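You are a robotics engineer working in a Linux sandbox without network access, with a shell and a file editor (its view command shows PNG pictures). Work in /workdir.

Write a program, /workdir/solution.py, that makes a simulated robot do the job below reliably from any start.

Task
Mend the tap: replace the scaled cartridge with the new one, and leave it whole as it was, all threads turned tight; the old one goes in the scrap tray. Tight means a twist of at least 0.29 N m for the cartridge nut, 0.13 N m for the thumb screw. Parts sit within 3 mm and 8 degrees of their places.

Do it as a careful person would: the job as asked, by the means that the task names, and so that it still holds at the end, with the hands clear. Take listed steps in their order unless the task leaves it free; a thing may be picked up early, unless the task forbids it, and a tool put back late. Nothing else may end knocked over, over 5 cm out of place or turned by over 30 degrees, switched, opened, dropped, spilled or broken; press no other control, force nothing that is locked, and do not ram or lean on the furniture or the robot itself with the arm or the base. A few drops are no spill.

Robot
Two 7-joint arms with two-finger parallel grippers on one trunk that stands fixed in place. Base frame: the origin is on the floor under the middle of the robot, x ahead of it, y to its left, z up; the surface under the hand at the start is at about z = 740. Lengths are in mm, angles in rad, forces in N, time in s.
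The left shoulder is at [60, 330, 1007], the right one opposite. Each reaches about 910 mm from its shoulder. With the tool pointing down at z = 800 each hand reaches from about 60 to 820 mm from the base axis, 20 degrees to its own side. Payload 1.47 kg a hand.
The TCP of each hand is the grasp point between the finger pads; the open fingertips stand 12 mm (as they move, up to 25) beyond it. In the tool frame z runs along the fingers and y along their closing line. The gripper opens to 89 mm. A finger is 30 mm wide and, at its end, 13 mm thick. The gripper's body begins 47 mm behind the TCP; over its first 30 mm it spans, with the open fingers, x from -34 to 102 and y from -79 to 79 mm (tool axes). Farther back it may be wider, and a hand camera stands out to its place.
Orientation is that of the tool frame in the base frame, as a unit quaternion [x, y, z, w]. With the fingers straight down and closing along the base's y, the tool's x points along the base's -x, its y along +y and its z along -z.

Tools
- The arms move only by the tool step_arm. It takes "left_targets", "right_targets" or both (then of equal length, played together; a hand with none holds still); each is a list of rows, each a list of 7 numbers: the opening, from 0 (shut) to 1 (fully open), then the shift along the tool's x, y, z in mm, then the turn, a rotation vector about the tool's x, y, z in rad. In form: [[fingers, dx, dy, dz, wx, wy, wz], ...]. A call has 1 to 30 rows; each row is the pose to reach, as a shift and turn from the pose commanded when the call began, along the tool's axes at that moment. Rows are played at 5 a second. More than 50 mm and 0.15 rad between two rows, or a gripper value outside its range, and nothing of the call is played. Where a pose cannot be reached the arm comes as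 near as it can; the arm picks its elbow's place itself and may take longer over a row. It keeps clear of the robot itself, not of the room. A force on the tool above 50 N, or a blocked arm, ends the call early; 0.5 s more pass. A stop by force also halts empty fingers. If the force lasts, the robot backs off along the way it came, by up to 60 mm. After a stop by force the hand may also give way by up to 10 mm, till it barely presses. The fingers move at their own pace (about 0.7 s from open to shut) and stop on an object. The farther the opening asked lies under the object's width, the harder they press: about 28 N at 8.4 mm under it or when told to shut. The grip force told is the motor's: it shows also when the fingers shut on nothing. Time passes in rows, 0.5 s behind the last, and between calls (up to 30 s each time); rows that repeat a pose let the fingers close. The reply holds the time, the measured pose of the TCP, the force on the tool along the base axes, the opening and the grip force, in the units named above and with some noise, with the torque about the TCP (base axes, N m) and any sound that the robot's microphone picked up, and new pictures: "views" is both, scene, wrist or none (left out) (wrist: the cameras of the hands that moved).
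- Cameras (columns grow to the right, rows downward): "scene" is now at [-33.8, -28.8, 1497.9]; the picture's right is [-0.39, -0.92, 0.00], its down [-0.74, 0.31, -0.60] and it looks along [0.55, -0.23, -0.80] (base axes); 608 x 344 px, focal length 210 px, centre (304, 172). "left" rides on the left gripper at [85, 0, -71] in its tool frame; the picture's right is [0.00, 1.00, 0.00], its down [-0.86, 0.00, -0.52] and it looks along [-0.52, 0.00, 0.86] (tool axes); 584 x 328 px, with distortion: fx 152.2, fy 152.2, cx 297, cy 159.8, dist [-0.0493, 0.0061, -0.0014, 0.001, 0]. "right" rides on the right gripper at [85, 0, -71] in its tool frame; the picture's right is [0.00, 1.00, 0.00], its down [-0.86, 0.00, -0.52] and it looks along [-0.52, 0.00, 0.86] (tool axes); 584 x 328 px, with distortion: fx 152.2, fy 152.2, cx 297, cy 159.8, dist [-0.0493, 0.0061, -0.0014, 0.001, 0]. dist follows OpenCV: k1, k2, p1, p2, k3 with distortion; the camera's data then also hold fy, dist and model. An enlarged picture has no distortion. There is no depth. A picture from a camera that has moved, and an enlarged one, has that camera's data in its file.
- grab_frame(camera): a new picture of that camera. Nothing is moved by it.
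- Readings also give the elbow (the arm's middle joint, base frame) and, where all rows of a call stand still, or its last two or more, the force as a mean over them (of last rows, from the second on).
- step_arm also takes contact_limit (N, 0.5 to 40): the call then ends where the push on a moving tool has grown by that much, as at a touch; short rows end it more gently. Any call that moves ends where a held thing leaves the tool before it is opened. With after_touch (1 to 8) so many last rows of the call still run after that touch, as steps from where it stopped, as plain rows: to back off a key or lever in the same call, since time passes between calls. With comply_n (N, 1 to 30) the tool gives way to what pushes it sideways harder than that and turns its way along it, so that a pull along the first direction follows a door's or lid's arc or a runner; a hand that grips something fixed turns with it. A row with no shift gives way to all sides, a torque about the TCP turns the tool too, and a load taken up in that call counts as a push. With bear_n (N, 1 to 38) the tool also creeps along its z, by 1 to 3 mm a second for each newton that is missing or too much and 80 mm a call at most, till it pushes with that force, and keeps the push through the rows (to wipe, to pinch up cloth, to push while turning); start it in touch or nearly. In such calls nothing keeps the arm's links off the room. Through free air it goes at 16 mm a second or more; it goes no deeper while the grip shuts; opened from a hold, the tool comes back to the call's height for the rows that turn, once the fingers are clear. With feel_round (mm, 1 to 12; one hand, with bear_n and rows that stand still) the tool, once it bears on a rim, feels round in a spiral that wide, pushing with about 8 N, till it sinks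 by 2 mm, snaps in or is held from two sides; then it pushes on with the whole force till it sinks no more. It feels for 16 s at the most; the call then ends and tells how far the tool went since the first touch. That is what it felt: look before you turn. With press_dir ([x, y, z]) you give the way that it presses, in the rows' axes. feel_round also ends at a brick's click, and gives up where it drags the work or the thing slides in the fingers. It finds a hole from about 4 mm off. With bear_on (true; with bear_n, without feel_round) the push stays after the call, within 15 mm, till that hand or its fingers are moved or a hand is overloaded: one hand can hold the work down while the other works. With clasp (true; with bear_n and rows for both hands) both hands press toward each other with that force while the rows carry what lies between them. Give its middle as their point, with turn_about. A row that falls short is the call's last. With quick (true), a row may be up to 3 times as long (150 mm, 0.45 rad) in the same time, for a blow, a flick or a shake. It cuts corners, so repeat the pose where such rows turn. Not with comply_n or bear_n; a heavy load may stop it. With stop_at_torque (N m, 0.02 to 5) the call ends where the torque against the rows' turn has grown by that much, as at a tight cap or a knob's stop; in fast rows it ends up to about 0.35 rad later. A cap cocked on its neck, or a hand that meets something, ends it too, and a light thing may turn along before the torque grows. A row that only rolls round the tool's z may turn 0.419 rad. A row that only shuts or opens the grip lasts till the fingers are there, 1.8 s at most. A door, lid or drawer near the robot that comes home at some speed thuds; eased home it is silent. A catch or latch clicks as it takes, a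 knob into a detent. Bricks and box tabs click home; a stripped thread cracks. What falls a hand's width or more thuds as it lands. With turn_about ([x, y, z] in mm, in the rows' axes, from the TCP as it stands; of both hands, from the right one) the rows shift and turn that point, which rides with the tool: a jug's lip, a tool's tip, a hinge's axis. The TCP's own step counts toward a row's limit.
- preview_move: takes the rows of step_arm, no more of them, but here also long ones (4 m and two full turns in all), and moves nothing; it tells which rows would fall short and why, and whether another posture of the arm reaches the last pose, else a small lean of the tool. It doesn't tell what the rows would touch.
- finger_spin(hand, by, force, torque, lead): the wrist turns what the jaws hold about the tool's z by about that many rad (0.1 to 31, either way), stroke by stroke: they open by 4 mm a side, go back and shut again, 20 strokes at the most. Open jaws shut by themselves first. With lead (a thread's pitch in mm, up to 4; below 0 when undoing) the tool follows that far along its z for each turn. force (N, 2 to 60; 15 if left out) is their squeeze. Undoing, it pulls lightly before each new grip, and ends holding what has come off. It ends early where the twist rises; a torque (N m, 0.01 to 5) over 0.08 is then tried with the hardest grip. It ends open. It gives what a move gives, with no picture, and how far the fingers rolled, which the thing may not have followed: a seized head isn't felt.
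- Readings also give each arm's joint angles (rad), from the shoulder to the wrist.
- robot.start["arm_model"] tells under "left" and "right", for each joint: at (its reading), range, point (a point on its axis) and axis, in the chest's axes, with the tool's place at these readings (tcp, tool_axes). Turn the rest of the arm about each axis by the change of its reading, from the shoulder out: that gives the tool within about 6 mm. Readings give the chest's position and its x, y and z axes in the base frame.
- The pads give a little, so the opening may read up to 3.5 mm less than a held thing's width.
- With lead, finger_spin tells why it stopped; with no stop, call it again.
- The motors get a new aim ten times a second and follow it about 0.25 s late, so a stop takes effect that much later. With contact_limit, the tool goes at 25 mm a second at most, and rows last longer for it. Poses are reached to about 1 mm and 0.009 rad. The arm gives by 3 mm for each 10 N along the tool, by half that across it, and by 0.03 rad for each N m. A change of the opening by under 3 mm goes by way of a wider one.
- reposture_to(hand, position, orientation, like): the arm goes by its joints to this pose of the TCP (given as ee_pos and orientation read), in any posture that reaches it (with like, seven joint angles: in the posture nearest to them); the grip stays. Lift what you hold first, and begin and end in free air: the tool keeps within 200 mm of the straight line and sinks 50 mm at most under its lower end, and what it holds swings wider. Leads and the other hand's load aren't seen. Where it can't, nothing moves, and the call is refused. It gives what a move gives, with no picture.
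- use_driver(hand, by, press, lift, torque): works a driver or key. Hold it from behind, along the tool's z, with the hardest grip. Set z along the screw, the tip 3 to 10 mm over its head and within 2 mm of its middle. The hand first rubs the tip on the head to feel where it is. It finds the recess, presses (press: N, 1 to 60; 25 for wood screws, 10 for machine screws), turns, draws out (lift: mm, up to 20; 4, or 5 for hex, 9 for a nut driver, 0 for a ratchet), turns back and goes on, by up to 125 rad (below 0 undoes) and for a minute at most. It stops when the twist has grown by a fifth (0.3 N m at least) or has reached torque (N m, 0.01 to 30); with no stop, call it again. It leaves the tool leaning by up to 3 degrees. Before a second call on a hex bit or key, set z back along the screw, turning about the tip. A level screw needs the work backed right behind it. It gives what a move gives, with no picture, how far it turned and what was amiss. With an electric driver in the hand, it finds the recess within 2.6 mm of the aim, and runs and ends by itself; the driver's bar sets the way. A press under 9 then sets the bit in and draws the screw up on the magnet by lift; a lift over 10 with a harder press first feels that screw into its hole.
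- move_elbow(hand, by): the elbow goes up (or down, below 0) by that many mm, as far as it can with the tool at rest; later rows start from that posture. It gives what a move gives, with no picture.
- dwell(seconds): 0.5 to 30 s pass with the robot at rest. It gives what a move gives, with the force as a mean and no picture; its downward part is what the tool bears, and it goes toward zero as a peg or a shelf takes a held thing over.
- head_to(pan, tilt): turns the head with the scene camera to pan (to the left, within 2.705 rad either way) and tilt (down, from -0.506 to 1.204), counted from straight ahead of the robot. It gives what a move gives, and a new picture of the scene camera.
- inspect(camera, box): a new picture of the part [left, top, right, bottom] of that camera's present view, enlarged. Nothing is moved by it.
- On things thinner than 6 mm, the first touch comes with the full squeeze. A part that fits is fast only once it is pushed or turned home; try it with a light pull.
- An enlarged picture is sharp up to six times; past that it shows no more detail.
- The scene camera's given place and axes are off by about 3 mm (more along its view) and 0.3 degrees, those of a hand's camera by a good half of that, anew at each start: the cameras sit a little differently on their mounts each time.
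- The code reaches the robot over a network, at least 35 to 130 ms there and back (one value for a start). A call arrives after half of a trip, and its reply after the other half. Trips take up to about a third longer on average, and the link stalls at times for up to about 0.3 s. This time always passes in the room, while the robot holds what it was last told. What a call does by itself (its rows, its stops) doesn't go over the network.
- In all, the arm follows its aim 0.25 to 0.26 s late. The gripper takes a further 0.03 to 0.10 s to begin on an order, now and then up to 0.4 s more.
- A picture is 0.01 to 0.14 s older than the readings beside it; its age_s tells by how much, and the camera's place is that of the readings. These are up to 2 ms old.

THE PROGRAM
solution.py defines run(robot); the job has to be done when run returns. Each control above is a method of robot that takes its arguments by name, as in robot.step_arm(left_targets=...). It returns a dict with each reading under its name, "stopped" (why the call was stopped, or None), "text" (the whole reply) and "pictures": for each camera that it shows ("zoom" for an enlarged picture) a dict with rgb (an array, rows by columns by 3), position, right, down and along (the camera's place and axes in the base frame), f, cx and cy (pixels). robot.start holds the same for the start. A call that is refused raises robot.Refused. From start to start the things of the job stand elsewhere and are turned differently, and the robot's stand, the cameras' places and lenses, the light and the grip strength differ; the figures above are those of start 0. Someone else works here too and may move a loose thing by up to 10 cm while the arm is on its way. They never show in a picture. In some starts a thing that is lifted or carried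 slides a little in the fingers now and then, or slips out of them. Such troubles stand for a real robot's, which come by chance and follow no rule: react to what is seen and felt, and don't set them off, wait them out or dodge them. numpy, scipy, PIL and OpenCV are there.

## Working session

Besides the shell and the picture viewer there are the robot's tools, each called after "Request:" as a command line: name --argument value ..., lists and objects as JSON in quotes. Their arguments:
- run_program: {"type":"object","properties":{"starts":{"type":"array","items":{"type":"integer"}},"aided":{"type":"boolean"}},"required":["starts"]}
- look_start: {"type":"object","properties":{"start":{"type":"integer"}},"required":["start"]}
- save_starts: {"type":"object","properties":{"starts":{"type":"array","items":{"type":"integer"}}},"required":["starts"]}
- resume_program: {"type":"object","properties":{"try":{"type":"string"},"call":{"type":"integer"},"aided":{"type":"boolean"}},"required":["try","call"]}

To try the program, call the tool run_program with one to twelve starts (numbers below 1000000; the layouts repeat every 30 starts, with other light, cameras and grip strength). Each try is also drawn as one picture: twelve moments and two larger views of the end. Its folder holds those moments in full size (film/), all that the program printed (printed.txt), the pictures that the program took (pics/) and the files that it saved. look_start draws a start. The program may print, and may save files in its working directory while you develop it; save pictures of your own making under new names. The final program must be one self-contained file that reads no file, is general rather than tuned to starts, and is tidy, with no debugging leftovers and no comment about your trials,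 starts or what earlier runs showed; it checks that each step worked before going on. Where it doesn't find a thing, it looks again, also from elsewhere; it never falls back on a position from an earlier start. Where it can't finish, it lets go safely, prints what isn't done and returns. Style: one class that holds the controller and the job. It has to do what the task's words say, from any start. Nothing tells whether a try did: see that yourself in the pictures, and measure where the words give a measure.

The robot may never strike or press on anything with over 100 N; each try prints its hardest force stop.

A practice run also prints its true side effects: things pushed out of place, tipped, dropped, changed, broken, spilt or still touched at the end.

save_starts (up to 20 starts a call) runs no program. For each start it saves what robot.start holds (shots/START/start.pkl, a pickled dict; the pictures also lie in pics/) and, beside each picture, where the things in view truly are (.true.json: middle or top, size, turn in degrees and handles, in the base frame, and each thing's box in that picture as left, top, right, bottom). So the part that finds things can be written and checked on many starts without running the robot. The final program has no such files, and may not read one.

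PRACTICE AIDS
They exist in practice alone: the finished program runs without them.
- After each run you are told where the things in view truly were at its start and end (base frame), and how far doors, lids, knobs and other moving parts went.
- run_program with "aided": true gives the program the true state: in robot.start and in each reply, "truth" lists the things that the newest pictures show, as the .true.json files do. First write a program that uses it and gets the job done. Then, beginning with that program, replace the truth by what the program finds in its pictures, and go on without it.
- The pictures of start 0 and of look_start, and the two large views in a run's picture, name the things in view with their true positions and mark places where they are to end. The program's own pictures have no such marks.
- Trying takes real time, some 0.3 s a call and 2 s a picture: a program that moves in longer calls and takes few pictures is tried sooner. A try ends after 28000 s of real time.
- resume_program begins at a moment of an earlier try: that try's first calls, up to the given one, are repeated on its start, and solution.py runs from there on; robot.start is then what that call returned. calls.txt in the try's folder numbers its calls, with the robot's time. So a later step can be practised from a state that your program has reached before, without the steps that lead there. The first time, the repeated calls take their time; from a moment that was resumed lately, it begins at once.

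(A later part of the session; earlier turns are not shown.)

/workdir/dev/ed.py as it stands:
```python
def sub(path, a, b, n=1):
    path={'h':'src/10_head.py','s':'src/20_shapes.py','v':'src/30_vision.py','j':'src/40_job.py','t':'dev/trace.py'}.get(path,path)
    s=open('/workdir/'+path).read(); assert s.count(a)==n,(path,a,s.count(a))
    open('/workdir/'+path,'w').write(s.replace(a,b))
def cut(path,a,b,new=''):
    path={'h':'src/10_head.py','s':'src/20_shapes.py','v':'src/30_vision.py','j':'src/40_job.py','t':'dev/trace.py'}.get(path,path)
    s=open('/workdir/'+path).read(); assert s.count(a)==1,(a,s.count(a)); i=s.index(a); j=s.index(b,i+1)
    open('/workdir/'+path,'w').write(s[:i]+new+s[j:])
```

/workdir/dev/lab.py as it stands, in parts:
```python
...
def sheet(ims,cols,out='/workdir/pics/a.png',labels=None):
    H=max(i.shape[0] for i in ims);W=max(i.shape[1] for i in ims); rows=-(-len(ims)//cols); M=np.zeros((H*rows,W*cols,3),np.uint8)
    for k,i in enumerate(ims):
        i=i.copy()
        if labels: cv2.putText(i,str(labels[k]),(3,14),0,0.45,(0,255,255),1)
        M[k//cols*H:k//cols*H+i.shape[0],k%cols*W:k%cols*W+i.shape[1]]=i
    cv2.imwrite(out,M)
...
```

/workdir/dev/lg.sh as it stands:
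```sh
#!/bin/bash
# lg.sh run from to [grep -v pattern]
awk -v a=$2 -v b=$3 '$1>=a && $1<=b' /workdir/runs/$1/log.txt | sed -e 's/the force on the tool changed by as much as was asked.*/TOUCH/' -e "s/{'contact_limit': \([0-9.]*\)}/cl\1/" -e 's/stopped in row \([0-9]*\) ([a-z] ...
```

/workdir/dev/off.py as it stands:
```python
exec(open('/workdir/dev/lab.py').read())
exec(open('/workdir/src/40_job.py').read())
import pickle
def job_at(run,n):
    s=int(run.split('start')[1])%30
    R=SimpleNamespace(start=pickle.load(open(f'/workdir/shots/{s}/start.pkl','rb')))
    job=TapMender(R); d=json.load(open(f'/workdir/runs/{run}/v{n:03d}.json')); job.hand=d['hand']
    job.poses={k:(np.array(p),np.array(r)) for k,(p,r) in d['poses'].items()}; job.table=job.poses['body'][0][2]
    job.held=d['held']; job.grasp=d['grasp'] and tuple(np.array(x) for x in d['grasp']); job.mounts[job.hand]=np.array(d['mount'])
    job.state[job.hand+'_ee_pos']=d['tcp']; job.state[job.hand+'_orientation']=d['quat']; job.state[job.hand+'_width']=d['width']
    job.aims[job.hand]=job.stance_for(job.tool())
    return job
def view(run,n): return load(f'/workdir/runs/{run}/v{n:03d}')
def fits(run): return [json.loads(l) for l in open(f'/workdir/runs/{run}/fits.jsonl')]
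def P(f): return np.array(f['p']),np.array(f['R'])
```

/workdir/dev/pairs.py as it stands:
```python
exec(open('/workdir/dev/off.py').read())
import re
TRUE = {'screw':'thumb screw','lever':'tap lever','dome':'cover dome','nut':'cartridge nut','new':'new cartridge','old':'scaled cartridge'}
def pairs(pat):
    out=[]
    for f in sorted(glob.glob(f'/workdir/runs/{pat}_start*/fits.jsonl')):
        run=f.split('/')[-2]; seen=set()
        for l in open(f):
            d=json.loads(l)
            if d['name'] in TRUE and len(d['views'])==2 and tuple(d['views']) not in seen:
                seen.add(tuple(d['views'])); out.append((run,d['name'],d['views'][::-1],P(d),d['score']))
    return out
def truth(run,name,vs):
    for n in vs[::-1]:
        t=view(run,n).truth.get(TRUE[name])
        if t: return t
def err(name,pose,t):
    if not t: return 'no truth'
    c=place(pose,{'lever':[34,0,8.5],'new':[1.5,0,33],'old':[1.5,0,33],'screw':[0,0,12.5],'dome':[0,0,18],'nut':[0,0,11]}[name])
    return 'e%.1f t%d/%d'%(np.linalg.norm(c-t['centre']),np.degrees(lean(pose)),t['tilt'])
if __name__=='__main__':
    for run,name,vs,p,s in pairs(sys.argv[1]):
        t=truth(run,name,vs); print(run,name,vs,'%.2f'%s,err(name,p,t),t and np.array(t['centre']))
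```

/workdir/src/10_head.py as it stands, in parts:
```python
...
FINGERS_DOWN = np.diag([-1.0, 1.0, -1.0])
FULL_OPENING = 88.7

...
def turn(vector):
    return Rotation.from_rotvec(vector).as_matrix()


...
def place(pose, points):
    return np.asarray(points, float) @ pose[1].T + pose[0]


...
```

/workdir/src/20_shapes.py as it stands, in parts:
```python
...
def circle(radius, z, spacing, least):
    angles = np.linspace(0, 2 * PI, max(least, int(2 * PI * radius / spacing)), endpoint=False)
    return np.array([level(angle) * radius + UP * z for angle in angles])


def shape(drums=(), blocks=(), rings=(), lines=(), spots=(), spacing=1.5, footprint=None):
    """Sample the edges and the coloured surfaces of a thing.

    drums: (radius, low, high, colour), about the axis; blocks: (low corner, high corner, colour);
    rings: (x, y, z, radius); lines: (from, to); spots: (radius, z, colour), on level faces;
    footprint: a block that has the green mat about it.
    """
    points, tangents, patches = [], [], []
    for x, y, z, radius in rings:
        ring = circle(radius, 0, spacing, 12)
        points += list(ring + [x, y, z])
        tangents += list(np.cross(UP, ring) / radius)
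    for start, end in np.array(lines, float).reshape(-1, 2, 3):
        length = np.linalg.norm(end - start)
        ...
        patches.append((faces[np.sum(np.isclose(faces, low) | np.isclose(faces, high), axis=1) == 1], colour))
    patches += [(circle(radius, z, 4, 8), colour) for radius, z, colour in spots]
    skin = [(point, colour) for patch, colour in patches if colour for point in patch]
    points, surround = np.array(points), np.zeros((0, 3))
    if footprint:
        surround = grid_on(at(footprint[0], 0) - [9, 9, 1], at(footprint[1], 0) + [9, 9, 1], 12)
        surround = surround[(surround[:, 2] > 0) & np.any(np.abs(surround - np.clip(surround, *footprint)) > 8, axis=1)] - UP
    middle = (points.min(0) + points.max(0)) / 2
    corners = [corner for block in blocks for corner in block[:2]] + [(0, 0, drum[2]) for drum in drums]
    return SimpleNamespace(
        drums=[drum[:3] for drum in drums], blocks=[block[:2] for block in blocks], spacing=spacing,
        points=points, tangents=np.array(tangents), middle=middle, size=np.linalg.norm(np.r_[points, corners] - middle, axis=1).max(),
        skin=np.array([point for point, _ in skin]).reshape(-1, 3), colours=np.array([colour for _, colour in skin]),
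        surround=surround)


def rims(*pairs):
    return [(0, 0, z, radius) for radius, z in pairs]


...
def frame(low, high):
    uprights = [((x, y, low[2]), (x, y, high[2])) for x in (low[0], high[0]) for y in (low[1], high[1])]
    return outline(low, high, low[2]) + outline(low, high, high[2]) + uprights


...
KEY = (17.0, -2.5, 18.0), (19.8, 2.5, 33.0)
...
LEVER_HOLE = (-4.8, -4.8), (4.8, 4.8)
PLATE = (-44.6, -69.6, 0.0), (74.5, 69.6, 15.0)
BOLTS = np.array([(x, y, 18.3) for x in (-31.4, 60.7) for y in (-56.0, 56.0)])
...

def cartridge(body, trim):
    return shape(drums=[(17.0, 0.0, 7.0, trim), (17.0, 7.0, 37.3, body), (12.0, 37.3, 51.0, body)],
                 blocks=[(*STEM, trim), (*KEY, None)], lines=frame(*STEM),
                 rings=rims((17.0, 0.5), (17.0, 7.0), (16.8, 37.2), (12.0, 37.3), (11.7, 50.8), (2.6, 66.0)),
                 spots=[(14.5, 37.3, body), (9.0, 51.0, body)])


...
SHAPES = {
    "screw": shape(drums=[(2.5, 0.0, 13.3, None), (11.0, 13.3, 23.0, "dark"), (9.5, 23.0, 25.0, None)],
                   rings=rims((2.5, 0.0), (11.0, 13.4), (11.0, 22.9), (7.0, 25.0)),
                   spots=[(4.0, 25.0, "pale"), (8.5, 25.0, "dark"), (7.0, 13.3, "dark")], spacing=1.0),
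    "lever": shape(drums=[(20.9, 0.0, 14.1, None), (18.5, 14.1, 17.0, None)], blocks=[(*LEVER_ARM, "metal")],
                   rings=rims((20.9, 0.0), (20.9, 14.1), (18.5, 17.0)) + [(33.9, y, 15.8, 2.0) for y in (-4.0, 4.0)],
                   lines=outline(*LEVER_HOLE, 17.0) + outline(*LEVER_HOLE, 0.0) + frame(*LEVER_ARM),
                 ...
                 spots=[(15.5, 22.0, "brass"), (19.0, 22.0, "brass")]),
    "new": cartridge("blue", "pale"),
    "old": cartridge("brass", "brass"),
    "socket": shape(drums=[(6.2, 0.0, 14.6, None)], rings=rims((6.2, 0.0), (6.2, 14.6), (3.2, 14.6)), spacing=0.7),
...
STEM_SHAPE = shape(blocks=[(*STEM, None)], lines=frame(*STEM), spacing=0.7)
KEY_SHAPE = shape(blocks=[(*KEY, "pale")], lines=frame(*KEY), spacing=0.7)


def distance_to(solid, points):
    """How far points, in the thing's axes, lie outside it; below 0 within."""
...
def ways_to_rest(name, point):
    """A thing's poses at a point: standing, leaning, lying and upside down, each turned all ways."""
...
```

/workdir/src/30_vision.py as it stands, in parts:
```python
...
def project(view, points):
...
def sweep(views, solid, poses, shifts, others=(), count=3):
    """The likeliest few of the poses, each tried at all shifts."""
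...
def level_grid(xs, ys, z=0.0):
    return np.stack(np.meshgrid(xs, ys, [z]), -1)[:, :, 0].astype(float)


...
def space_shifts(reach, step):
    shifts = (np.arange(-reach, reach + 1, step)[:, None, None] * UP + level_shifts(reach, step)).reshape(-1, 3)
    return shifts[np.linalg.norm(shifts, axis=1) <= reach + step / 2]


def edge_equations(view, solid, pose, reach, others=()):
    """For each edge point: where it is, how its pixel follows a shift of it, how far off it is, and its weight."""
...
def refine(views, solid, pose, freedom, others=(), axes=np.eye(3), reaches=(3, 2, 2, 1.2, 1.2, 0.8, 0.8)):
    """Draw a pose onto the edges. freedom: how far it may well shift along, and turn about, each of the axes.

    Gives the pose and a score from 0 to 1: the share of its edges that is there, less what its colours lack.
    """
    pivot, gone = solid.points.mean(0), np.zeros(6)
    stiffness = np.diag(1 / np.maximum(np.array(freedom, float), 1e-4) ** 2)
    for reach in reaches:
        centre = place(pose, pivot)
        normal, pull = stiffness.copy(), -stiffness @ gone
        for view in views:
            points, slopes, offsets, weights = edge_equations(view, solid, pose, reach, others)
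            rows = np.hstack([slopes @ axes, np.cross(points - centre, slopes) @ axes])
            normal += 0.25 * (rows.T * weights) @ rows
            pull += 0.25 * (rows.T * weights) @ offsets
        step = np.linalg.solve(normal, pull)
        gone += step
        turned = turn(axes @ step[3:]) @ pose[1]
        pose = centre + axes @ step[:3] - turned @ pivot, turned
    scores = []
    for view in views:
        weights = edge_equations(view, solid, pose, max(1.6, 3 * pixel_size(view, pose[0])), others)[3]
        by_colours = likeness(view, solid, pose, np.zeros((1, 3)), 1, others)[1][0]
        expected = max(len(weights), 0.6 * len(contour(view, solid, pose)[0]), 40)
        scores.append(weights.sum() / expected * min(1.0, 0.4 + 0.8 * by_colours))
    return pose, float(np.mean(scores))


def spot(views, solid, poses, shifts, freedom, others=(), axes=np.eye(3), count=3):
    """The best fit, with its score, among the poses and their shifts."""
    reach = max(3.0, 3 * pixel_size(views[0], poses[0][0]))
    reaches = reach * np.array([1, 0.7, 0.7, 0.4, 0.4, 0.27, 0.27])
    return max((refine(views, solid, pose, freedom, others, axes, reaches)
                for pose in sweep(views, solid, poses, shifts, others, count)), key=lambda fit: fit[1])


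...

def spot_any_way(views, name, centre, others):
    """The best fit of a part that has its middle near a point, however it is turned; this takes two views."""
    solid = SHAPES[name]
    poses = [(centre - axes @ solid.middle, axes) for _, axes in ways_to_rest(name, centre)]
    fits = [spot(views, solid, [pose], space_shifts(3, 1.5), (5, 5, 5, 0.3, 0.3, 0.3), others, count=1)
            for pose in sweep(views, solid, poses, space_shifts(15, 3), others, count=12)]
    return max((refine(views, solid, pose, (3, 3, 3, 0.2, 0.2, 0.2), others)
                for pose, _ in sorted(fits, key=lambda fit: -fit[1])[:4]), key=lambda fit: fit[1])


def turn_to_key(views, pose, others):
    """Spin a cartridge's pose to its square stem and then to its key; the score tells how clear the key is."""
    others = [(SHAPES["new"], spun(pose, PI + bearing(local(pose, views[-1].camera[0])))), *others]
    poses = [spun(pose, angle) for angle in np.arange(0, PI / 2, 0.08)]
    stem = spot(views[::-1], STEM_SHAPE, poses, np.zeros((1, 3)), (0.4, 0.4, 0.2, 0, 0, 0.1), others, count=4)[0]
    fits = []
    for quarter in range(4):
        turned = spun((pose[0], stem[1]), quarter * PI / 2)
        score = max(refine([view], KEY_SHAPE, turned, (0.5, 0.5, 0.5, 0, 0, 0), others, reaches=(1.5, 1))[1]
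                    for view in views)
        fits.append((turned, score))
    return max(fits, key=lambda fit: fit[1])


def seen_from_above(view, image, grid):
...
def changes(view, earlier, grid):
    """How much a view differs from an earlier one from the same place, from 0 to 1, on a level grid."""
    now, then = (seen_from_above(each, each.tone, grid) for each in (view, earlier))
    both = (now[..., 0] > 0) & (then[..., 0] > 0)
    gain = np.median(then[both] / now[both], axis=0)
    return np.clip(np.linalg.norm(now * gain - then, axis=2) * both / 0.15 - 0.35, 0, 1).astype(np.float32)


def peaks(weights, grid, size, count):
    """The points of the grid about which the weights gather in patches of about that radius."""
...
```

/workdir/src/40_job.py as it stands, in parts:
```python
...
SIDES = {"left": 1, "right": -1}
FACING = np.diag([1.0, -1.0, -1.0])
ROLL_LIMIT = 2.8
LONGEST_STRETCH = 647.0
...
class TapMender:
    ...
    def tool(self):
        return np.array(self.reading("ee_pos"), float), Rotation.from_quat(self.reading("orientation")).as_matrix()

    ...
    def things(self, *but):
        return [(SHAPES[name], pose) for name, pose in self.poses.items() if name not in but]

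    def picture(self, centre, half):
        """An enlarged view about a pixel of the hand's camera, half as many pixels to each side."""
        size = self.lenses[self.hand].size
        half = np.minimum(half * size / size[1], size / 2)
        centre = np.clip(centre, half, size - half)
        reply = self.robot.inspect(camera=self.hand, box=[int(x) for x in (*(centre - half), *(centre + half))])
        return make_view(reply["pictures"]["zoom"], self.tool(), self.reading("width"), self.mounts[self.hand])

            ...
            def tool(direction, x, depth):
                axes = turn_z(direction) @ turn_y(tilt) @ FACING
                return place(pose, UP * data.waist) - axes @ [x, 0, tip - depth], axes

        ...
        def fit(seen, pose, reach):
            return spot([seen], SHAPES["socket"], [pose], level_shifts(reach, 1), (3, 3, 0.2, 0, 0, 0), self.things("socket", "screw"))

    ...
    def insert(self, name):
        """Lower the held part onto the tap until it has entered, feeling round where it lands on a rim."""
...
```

View /workdir/pics/a.png

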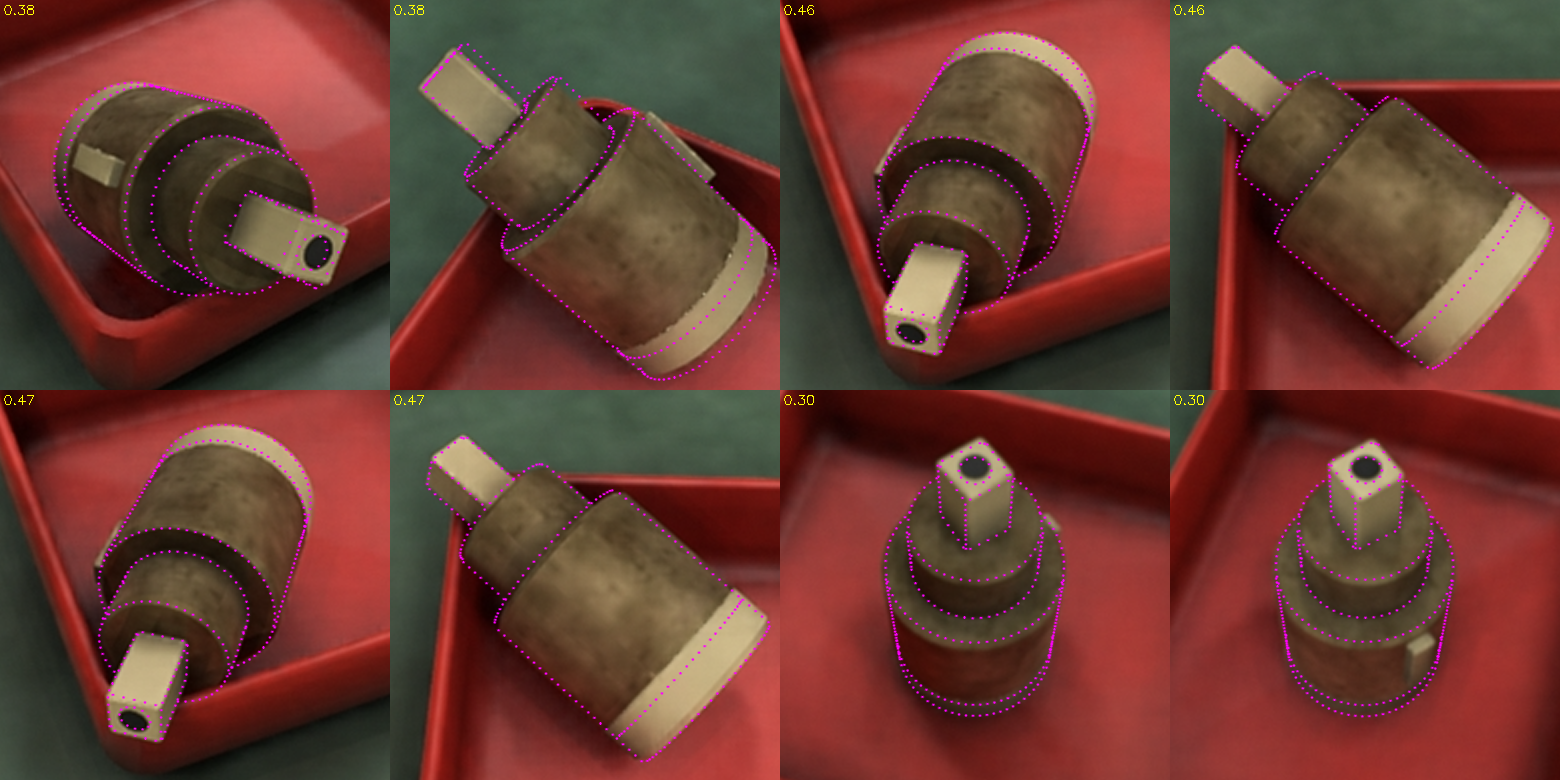

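```bash
cd /workdir && python3 - <<'EOF'
import sys; sys.path.insert(0,'dev')
from ed import *
cut('v','def spot_any_way(','def turn_to_key','''def spot_any_way(views, name, centre, others):
    """The best fit of a part that has its middle near a point, however it is turned; this takes two views."""
    def about(centre, turns):
        return [(centre - axes @ solid.middle, axes) for axes in turns]

    def polish(pose, first_turn=np.eye(3)):
        turns = [pose[1] @ first_turn @ turn(nudge) for nudge in space_shifts(1, 1) * 5 / solid.size]
        pose = spot(views, solid, about(place(pose, solid.middle), turns), space_shifts(4.5, 1.5),
                    (5, 5, 5, 0.3, 0.3, 0.3), others, count=2)[0]
        return refine(views, solid, pose, (3, 3, 3, 0.2, 0.2, 0.2), others)

    def merit(fit):
        """The score, with a bonus where the marks on the part's top show as they should and a loss where not."""
        weights = np.concatenate([edge_equations(view, TOP_MARKS[name], fit[0], 1.6, [(solid, fit[0]), *others])[3]
                                  for view in views])
        return fit[1] + 0.5 * np.sum(weights - 0.33) / max(len(weights), 20)

    solid = SHAPES[name]
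    poses = about(centre, [axes for _, axes in ways_to_rest(name, centre)])
    best = max(map(polish, sweep(views, solid, poses, space_shifts(15, 3), others, count=6)), key=lambda fit: fit[1])
    return max(best, polish(best[0], FACING), key=merit) if name in TOP_MARKS else best


''')
sub('j','FACING = np.diag([1.0, -1.0, -1.0])\n','')
sub('h','FULL_OPENING = 88.7','FACING = np.diag([1.0, -1.0, -1.0])\nFULL_OPENING = 88.7')
sub('s','''KEY_SHAPE = shape(blocks=[(*KEY, "pale")], lines=frame(*KEY), spacing=0.7)
''','''KEY_SHAPE = shape(blocks=[(*KEY, "pale")], lines=frame(*KEY), spacing=0.7)
TOP_MARKS = {"lever": shape(rings=LEVER_DOTS, spacing=0.7), "dome": shape(rings=rims((12.8, 35.6))),
             "nut": shape(rings=rims((12.6, 22.0)))}
''')
sub('s','''[(33.9, y, 15.8, 2.0) for y in (-4.0, 4.0)],''','LEVER_DOTS,')
sub('s','''PLATE = (''','''LEVER_DOTS = [(33.9, y, 15.8, 2.0) for y in (-4.0, 4.0)]
PLATE = (''')
sub('s','''    corners = [corner for block in blocks for corner in block[:2]] + [(0, 0, drum[2]) for drum in drums]
''','''    extremes = [*points, *(corner for block in blocks for corner in block[:2])]
''')
sub('s','size=np.linalg.norm(np.r_[points, corners] - middle, axis=1).max()','size=np.linalg.norm(extremes - middle, axis=1).max()')
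sub('s','spacing=1.5, footprint=None):','spacing=1.5, footprint=None, dullness=1.0):')
sub('s','''    footprint: a block that has the green mat about it.''','''    footprint: a block that has the green mat about it; dullness: by how much its edges are fainter than most.''')
sub('s','surround=surround)','surround=surround, dullness=dullness)')
sub('s','def cartridge(body, trim):','def cartridge(body, trim, dullness):')
sub('s','spots=[(14.5, 37.3, body), (9.0, 51.0, body)])','spots=[(14.5, 37.3, body), (9.0, 51.0, body)], dullness=dullness)')
sub('s','cartridge("blue", "pale")','cartridge("blue", "pale", 1.15)')
sub('s','cartridge("brass", "brass")','cartridge("brass", "brass", 1.35)')
sub('v','weights.sum() / expected *','solid.dullness * weights.sum() / expected *')
EOF
cat > dev/t9.py <<'EOF'
exec(open('/workdir/dev/pairs.py').read().split("if __name__")[0])
import time,pickle
last={}; L=[]
for run,name,vs,p,s in pairs('022'):
    t=truth(run,name,vs); key=(run,name,tuple(np.round(p[0]/60))); e=float(err(name,p,t).split()[0][1:])
    last[key]=last.get(key,0)+1
    if last[key]<=(3 if e<20 and name in('lever','old','nut') else 1): L.append((run,name,vs,p,s,t))
for run,name,vs,p,s,t in L[int(sys.argv[1])::2]:
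    job=job_at(run,vs[1]); others=job.things(name); solid=SHAPES[name]
    views=[view(run,n) for n in vs]; t0=time.time()
    b,sb=spot_any_way(views[::-1],name,place(p,solid.middle)+[3,-3,2],others)
    print(run[9:],name,vs[0],'%.2f'%sb,err(name,b,t),flush=True)
EOF
export OMP_NUM_THREADS=1; time (python3 dev/t9.py 0 > /tmp/a0 2>&1 &  python3 dev/t9.py 1 > /tmp/a1 2>&1; wait); cat /tmp/a0 /tmp/a1 | sort -k2,2 -k4,4n | paste - - - 
```

```text
1 dome 80 0.12 e105.9 t115/1	1 dome 197 0.14 e81.6 t117/0	1 dome 151 0.21 e92.1 t99/0
1 dome 205 0.21 e78.5 t90/0	1 dome 190 0.23 e98.8 t89/0	1 dome 165 0.25 e134.1 t61/0
1 dome 308 0.27 e128.4 t88/0	6 dome 41 0.47 e0.6 t0/0	16 dome 91 0.52 e0.8 t0/0
12 dome 41 0.54 e0.8 t0/0	10 dome 38 0.59 e0.9 t0/0	19 dome 35 0.59 e0.6 t0/0
18 lever 268 0.07 e197.3 t7/90	18 lever 207 0.15 e223.7 t165/90	18 lever 320 0.18 e212.6 t88/90
18 lever 80 0.18 e262.3 t169/90	18 lever 133 0.20 e174.7 t169/90	13 lever 33 0.21 e54.5 t178/179
18 lever 131 0.22 e165.3 t179/90	18 lever 276 0.27 e29.5 t88/90	18 lever 251 0.28 e241.6 t88/90
18 lever 82 0.29 e208.4 t92/90	18 lever 261 0.33 e336.3 t81/90	21 lever 40 0.33 e7.5 t171/6
18 lever 278 0.34 e0.5 t90/90	13 lever 51 0.36 e39.7 t172/6	13 lever 35 0.40 e1.0 t176/179
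18 lever 167 0.40 e4.8 t96/90	13 lever 47 0.42 e0.5 t179/179	18 lever 362 0.42 e18.1 t91/90
13 lever 39 0.43 e4.2 t174/179	18 lever 415 0.45 e1.5 t90/90	1 lever 34 0.49 e0.8 t7/6
18 lever 66 0.51 e1.3 t89/90	18 lever 217 0.53 e0.9 t89/90	21 lever 42 0.54 e2.0 t6/6
18 lever 191 0.55 e1.4 t88/90	9 lever 86 0.57 e1.2 t7/7	13 lever 59 0.59 e0.5 t5/6
12 lever 33 0.60 e0.4 t6/6	10 lever 34 0.63 e0.6 t5/6	6 new 64 0.11 e101.3 t59/29
6 new 26 0.43 e2.5 t0/0	1 new 20 0.48 e2.1 t0/0	6 new 145 0.51 e3.2 t3/3
18 new 20 0.53 e1.9 t0/0	16 new 20 0.56 e3.4 t0/0	12 new 20 0.57 e1.4 t0/0
9 new 20 0.57 e1.4 t0/0	13 new 20 0.58 e0.5 t0/0	9 new 68 0.58 e3.3 t0/0
2 new 18 0.59 e1.6 t0/0	14 new 26 0.61 e1.8 t0/0	21 new 20 0.62 e2.5 t0/0
10 new 20 0.64 e1.9 t0/0	19 new 20 0.66 e0.8 t0/0	21 nut 51 0.21 e86.7 t154/0
12 nut 47 0.50 e0.9 t179/180	19 nut 65 0.52 e0.5 t0/0	10 nut 47 0.56 e0.4 t178/180
10 nut 51 0.59 e0.9 t89/90	13 nut 70 0.61 e0.6 t0/0	6 nut 50 0.72 e0.5 t0/0
9 nut 39 0.72 e0.5 t0/0	13 old 337 0.16 e165.0 t129/0	13 old 303 0.29 e408.7 t126/0
13 old 305 0.32 e400.0 t127/0	9 old 45 0.43 e2.2 t0/0	9 old 53 0.44 e2.5 t0/0
9 old 61 0.45 e2.3 t0/0	12 old 58 0.48 e3.2 t0/0	16 old 61 0.54 e2.4 t67/76
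19 old 49 0.54 e3.2 t0/0	16 old 78 0.56 e2.6 t69/76	16 old 49 0.58 e2.7 t69/76
19 old 45 0.61 e2.7 t0/0	14 old 251 0.65 e3.2 t57/56	2 screw 216 0.13 e591.0 t92/90
2 screw 243 0.19 e583.0 t92/90	18 screw 43 0.20 e335.2 t155/0	18 screw 41 0.21 e145.9 t55/0
2 screw 33 0.21 e571.1 t56/90	2 screw 59 0.21 e669.3 t59/90	2 screw 182 0.22 e648.9 t56/90
2 screw 57 0.24 e635.3 t55/90	2 screw 158 0.25 e618.4 t132/90	16 screw 116 0.52 e1.1 t92/90
19 screw 79 0.52 e1.0 t89/90	16 screw 120 0.58 e0.6 t91/90	10 screw 82 0.63 e2.0 t56/56
19 screw 83 0.64 e1.2 t91/90	18 screw 57 0.73 e0.6 t0/0	21 screw 31 0.73 e0.6 t0/0
real	6m8.774s
user	11m13.075s
sys	0m4.863s
```

```bash
cd /workdir && grep -h DROP runs/0*/log.txt | sed 's/  */ /g; s/\[ /[/g' | python3 -c "
import sys,re,numpy as np
for l in sys.stdin:
    v=[np.array(x.split(),float) for x in re.findall(r'\[([^\]]*)\]',l)]
    if len(v)==3: print(l.split()[2],np.round(v[1]-v[2]).astype(int),int(np.hypot(*(v[1]-v[0])[:2])),int(v[0][2]-740),l.split('tilt')[1].split()[0])
" | sort | paste - - - ; cat > dev/t12.py <<'EOF'
exec(open('/workdir/dev/pairs.py').read().split("if __name__")[0])
run='022_start2'; ims=[];labs=[]
for n in range(1,64):
    v=view(run,n)
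    if v.tool[0][2]>1020 and v.focal<400 and len(ims)<12 :
        job=job_at(run,n) if n>3 else None
        im=v.picture['rgb'][:,:,::-1].copy(); q=project(v,np.array([530,623,751.])).astype(int); cv2.circle(im,tuple(map(int,q)),14,(255,0,255),1)
        ims.append(im[::-1,::-1]); labs.append(f'{n} {v.tool[0].round()} f{v.focal:.0f}')
print(labs, job.poses['body'][0]); sheet(ims[:6],3,labels=labs)
EOF
python3 dev/t12.py
```

```text
['1 [ 360.   59. 1150.] f278', '7 [ 427.   70. 1040.] f278', '8 [ 318.  350. 1120.] f278', '12 [ 317. -179. 1120.] f278', '13 [ 359.   59. 1150.] f278', '16 [ 360.   60. 1150.] f278', '21 [ 317.  350. 1120.] f278', '27 [ 426.   70. 1040.] f278', '36 [ 360.   60. 1149.] f278', '41 [ 317. -179. 1120.] f278', '47 [ 317.  350. 1119.] f278', '53 [ 426.   70. 1040.] f278'] [446.87  50.04 739.78]Traceback (most recent call last):
  File "<string>", line 4, in <module>
    v=[np.array(x.split(),float) for x in re.findall(r'\[([^\]]*)\]',l)]
       ~~~~~~~~^^^^^^^^^^^^^^^^^
ValueError: could not convert string to float: '475.0,'
```

View /workdir/pics/a.png

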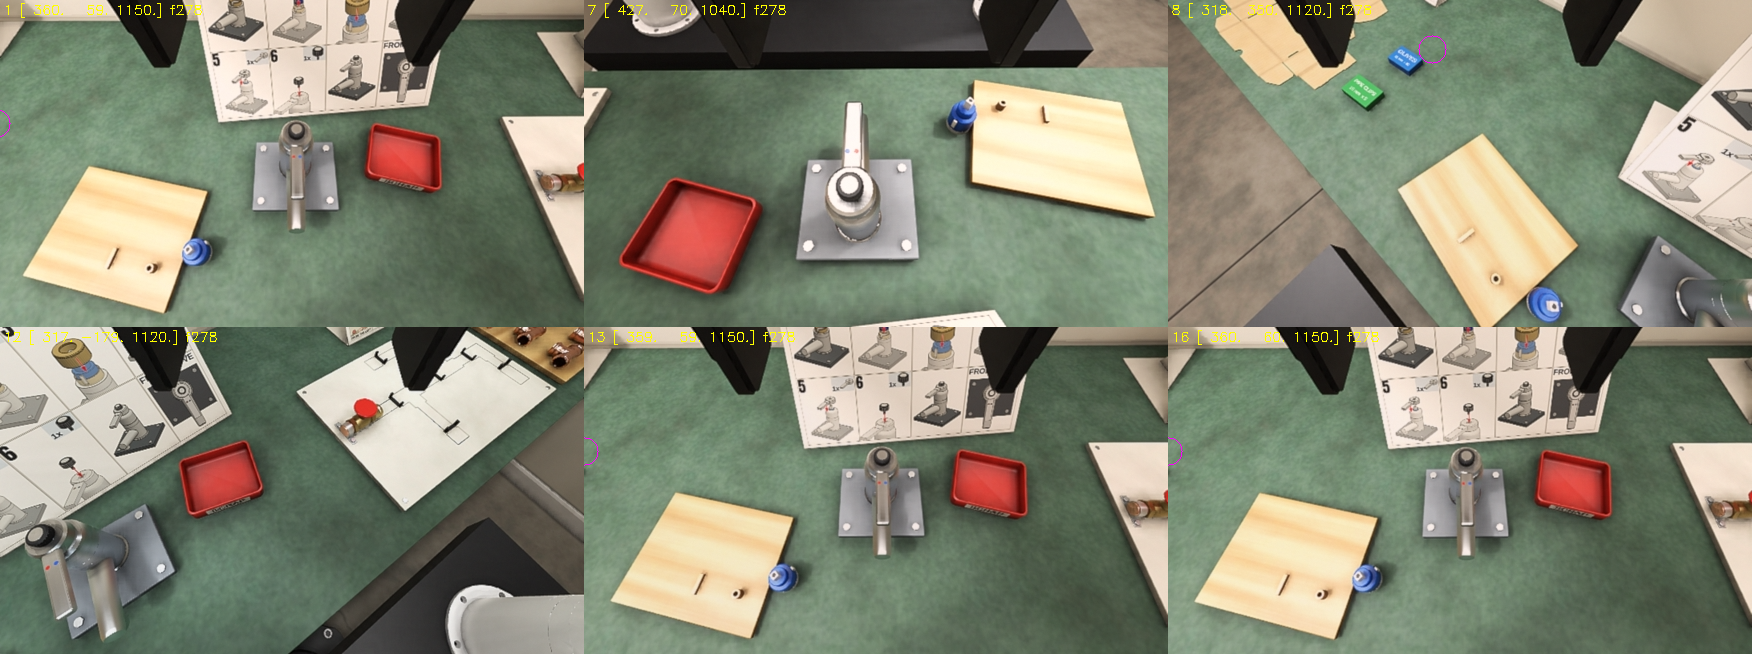

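```bash
cd /workdir && grep -h DROP runs/0*/log.txt | sed 's/,/ /g; s/  */ /g; s/\[ /[/g' | python3 -c "
import sys,re,numpy as np
for l in sys.stdin:
    v=[np.array(x.split(),float) for x in re.findall(r'\[([^\]]*)\]',l)]
    if len(v)==3: print(l.split()[2],*np.round(v[1]-v[2]).astype(int),'d',int(np.hypot(*(v[1]-v[0])[:2])),'h',int(v[0][2]-740),'t',l.split('tilt')[1].split()[0])
" | sort | paste - - - ; cat > dev/t12.py <<'EOF'
exec(open('/workdir/dev/pairs.py').read().split("if __name__")[0])
run='022_start2'; ims=[];labs=[]
job=job_at(run,47); tap=job.poses['body'][0]
grid=level_grid(tap[0] + np.arange(-330, 261, 3), tap[1] + np.arange(-480, 801, 3), job.table+18)
for n,m in((21,8),(47,8),(53,7)):
    v,w=view(run,n),view(run,m); c=changes(v,w,grid); print([p.round() for p in peaks(c,grid,12,9)], v.truth.get('thumb screw',{}).get('centre'))
    ims+= [v.picture['rgb'][::-1,::-1,::-1], cv2.cvtColor((c.T[::-1,::-1]*255).astype(np.uint8),cv2.COLOR_GRAY2BGR)]
sheet(ims,2)
EOF
python3 dev/t12.py; W=150 dev/lg.sh 022_start2 150 260 ' \. ' | head -30
```

```text
dome -114 -65 107 d 33 h 172 t 0	dome -123 -146 17 d 12 h 41 t 0	dome -135 45 17 d 15 h 153 t 0
dome -151 40 18 d 4 h 94 t 0	dome -29 -136 18 d 2 h 108 t 0	dome 0 0 106 d 13 h 154 t 0
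lever -145 -78 8 d 34 h 79 t 179	lever -164 -68 7 d 27 h 150 t 6	lever -172 28 7 d 27 h 94 t 6
lever -177 -56 6 d 30 h 79 t 6	lever -178 -74 6 d 40 h 23 t 6	lever -229 39 13 d 116 h 137 t 90
lever -45 -49 24 d 66 h 150 t 7	new -1 -3 131 d 4 h 110 t 22	new -115 180 46 d 2 h 30 t 0
new -82 223 47 d 75 h 110 t 0	new 78 367 32 d 0 h 72 t 0	nut -119 -188 10 d 67 h 149 t 180
nut -131 70 10 d 62 h 139 t 180	nut -147 74 11 d 14 h 21 t 0	nut -150 -136 11 d 1 h 40 t 0
nut -91 -152 10 d 20 h 142 t 0	nut 0 0 107 d 65 h 157 t 0	nut 13 -138 11 d 74 h 92 t 0
old -1 0 107 d 42 h 115 t 0	old -1 0 108 d 67 h 113 t 0	old 12 -132 36 d 33 h 114 t 0
old 21 -314 28 d 45 h 25 t 76	old 56 -231 37 d 139 h 326 t 56	screw -149 155 29 d 1 h 46 t 0
screw -59 93 10 d 23 h 152 t 90	screw -97 224 29 d 0 h 46 t 0	screw 16 -12 156 d 20 h 153 t 155
screw 37 93 11 d 62 h 153 t 90	screw 73 516 11 d 383 h 153 t 90	
[array([516., 614., 758.]), array([156., 350., 758.]), array([156., 446., 758.]), array([213., 527., 758.]), array([153., 365., 758.]), array([213., 425., 758.]), array([513., 599., 758.]), array([138., 446., 758.]), array([213., 509., 758.])] [530.0, 623.0, 751.0]
[array([516., 611., 758.]), array([519., 626., 758.]), array([375., 125., 758.]), array([501., 608., 758.]), array([360., 131., 758.]), array([513., 596., 758.]), array([345., 140., 758.]), array([390., 122., 758.]), array([378., 140., 758.])] [530.0, 623.0, 751.0]
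[array([423.,  44., 758.]), array([408.,  47., 758.]), array([417.,  29., 758.]), array([285.,  38., 758.]), array([402.,  26., 758.]), array([231.,  47., 758.]), array([246.,  44., 758.]), array([225.,  62., 758.]), array([393.,  41., 758.])] [530.0, 623.0, 751.0]
 188 > lift l
 189 > park l
 189 > put_in_socket l
 194 DROP screw from [289.3 259.1 893.1] to [520.0, 566.0, 751.0] t90 tap [446.9 50. 739.8]
 194 ! put_in_socket RuntimeError('dropped screw')
 194 ! park RuntimeError('dropped screw')
 194 ! set_aside RuntimeError('dropped screw')
 194 > make_safe l
 196 > set_aside l screw
 196 > locate l screw
 202 spot screw [v22] 42 [([215.6 443.2 748.7] ln1.45 x-3.14 z-3.14) 0.17] ERR[-326.8 -179.8 -0.9] t83/90 dyaw -169 1.4s
 202 spot screw [v23] 42 [([215.7 448.1 748.7] ln1.45 x3.14 z-3.14) 0.17] ERR[-326.7 -175. -0.9] t83/90 dyaw -170 1.6s
 202 spot screw [v24] 42 [([215.5 478.2 748.7] ln1.46 x-3.14 z-3.14) 0.17] ERR[-326.9 -144.8 -0.9] t83/90 dyaw -169 1.7s
 202 spot screw [v25] 42 [([225. 501.6 748.7] ln1.46 x-3.13 z-3.14) 0.18] ERR[-317.4 -121.5 -0.9] t83/90 dyaw -169 1.6s
 202 spot screw [v26] 42 [([227.7 524.3 750.9] ln1.58 x-0.04 z3.11) 0.03] ERR[-314.8 -98.4 -0.2] t90/90 dyaw 7 1.6s
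 215 spot screw [v28] 42 [([352.9 202.4 743.3] ln1.09 x-2.86 z-2.88) 0.20] ERR[-187.8 -423.5 -1.9] t62/90 dyaw -153 1.9s
 215 spot screw [v29] 42 [([219.8 129.4 740.2] ln0.88 x-3.14 z-3.14) 0.31] ERR[-319.8 -493.6 -2.9] t50/90 dyaw -169 1.5s
 215 spot screw [v30] 42 [([220.3 58.8 740.2] ln0.88 x-3.14 z-3.14) 0.31] ERR[-319.3 -564.3 -2.9] t50/90 dyaw -169 1.3s
 215 spot screw [v31] 42 [([458.2 86.7 765.3] ln1.54 x-1.89 z-1.89) 0.22] ERR[-75.7 -548.1 14.6] t88/90 dyaw -98 1.4s
 215 spot screw [v32] 42 [([468.1 79.4 766.8] ln1.62 x-3.13 z0.01) 0.30] ERR[-49.4 -543.4 15.1] t93/90 dyaw -169 1.8s
 215 > examine l screw ([219.8 129.4 740.2] ln0.88 x-3.14 z-3.14) False
 215 > unwind l
 232 spot screw [v33] 1 [([217.2 141.2 740.2] ln0.88 x-3.14 z-3.13) 0.15] ERR[-322.4 -481.8 -2.9] t50/90 dyaw -169 0.4s
 232 spot screw [v33] 42 [([219.3 146.6 741.6] ln0.98 x-3.14 z-3.14) 0.38] ERR[-321. -476.5 -2.4] t56/90 dyaw -169 1.3s
 237 spot screw [v34 v33] 1 [([207.6 148.6 724.1] ln0.98 x-3.14 z-3.14) 0.21] ERR[-332.8 -474.4 -19.9] t56/90 dyaw -169 0.7s
 237 > examine l screw ([220.3 58.8 740.2] ln0.88 x-3.14 z-3.14) False
 241 spot screw [v35] 1 [([207.2 57.5 740.2] ln0.88 x-3.14 z-3.14) 0.04] ERR[-332.5 -565.5 -2.9] t50/90 dyaw -169 0.6s
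 241 spot screw [v35] 42 [([190.7 61.6 743.6] ln1.11 x-1.50 z-1.47) 0.13] ERR[-338.1 -572.6 -1.8] t63/90 dyaw -75 1.5s
 248 spot screw [v37] 42 [([226.7 99.2 748. ] ln1.42 x-3.14 z3.14) 0.19] ERR[-315.7 -523.7 -1.1] t81/90 dyaw -169 1.6s
 248 spot screw [v38] 42 [([422.5 64.5 758.5] ln1.10 x-1.26 z-1.27) 0.07] ERR[-104.2 -569.1 13.2] t63/90 dyaw -62 1.3s
```

View /workdir/pics/a.png

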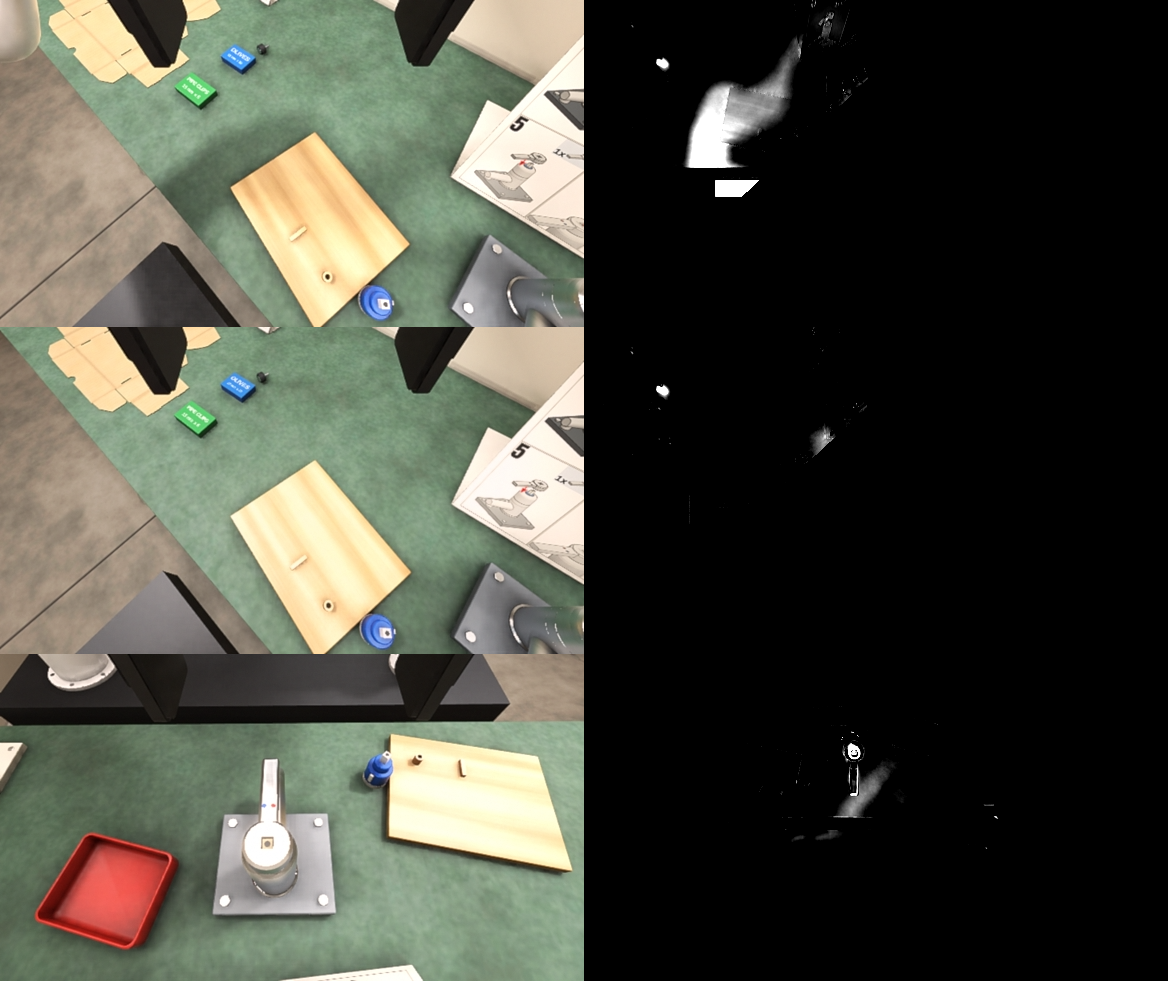

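```bash
cd /workdir && grep -E "v(4[7-9]|5[0-2])\]" runs/022_start2/log.txt | cut -c1-150; cat > dev/t12.py <<'EOF'
exec(open('/workdir/dev/pairs.py').read().split("if __name__")[0])
run='022_start2'; job=job_at(run,47); tap=job.poses['body'][0]
ims=[view(run,n).picture['rgb'][::-1,::-1,::-1] for n in (48,49,50,51,52)]
sheet([cv2.resize(i,None,fx=.6,fy=.6) for i in ims],3)
EOF
python3 dev/t12.py
```

```text
 278   spot screw [v48] 42 [([358.  142.7 744. ] ln1.13 x-1.22 z-1.21) 0.05] ERR[-168.  -490.8   -1.7] tilt 64/90 dyaw -60 age 0 1.7s
 278   spot screw [v49] 42 [([377.2 147.2 745. ] ln1.19 x-1.56 z-1.56) 0.15] ERR[-152.6 -487.4   -1.3] tilt 68/90 dyaw -79 age 0 1.7s
 278   spot screw [v50] 42 [([382.1 147.2 745.1] ln1.20 x-1.57 z-1.57) 0.21] ERR[-147.9 -487.4   -1.3] tilt 68/90 dyaw -79 age 0 1.6s
 278   spot screw [v51] 84 [([381.9 145.9 760. ] ln1.19 x-1.57 z-1.57) 0.23] ERR[-148.  -488.6   13.6] tilt 68/90 dyaw -79 age 0 2.4s
 278   spot screw [v52] 84 [([395.5 111.4 752.9] ln1.69 x0.03 z-3.12) 0.21] ERR[-146.9 -512.     0.4] tilt 96/90 dyaw 11 age 0 2.3s
```

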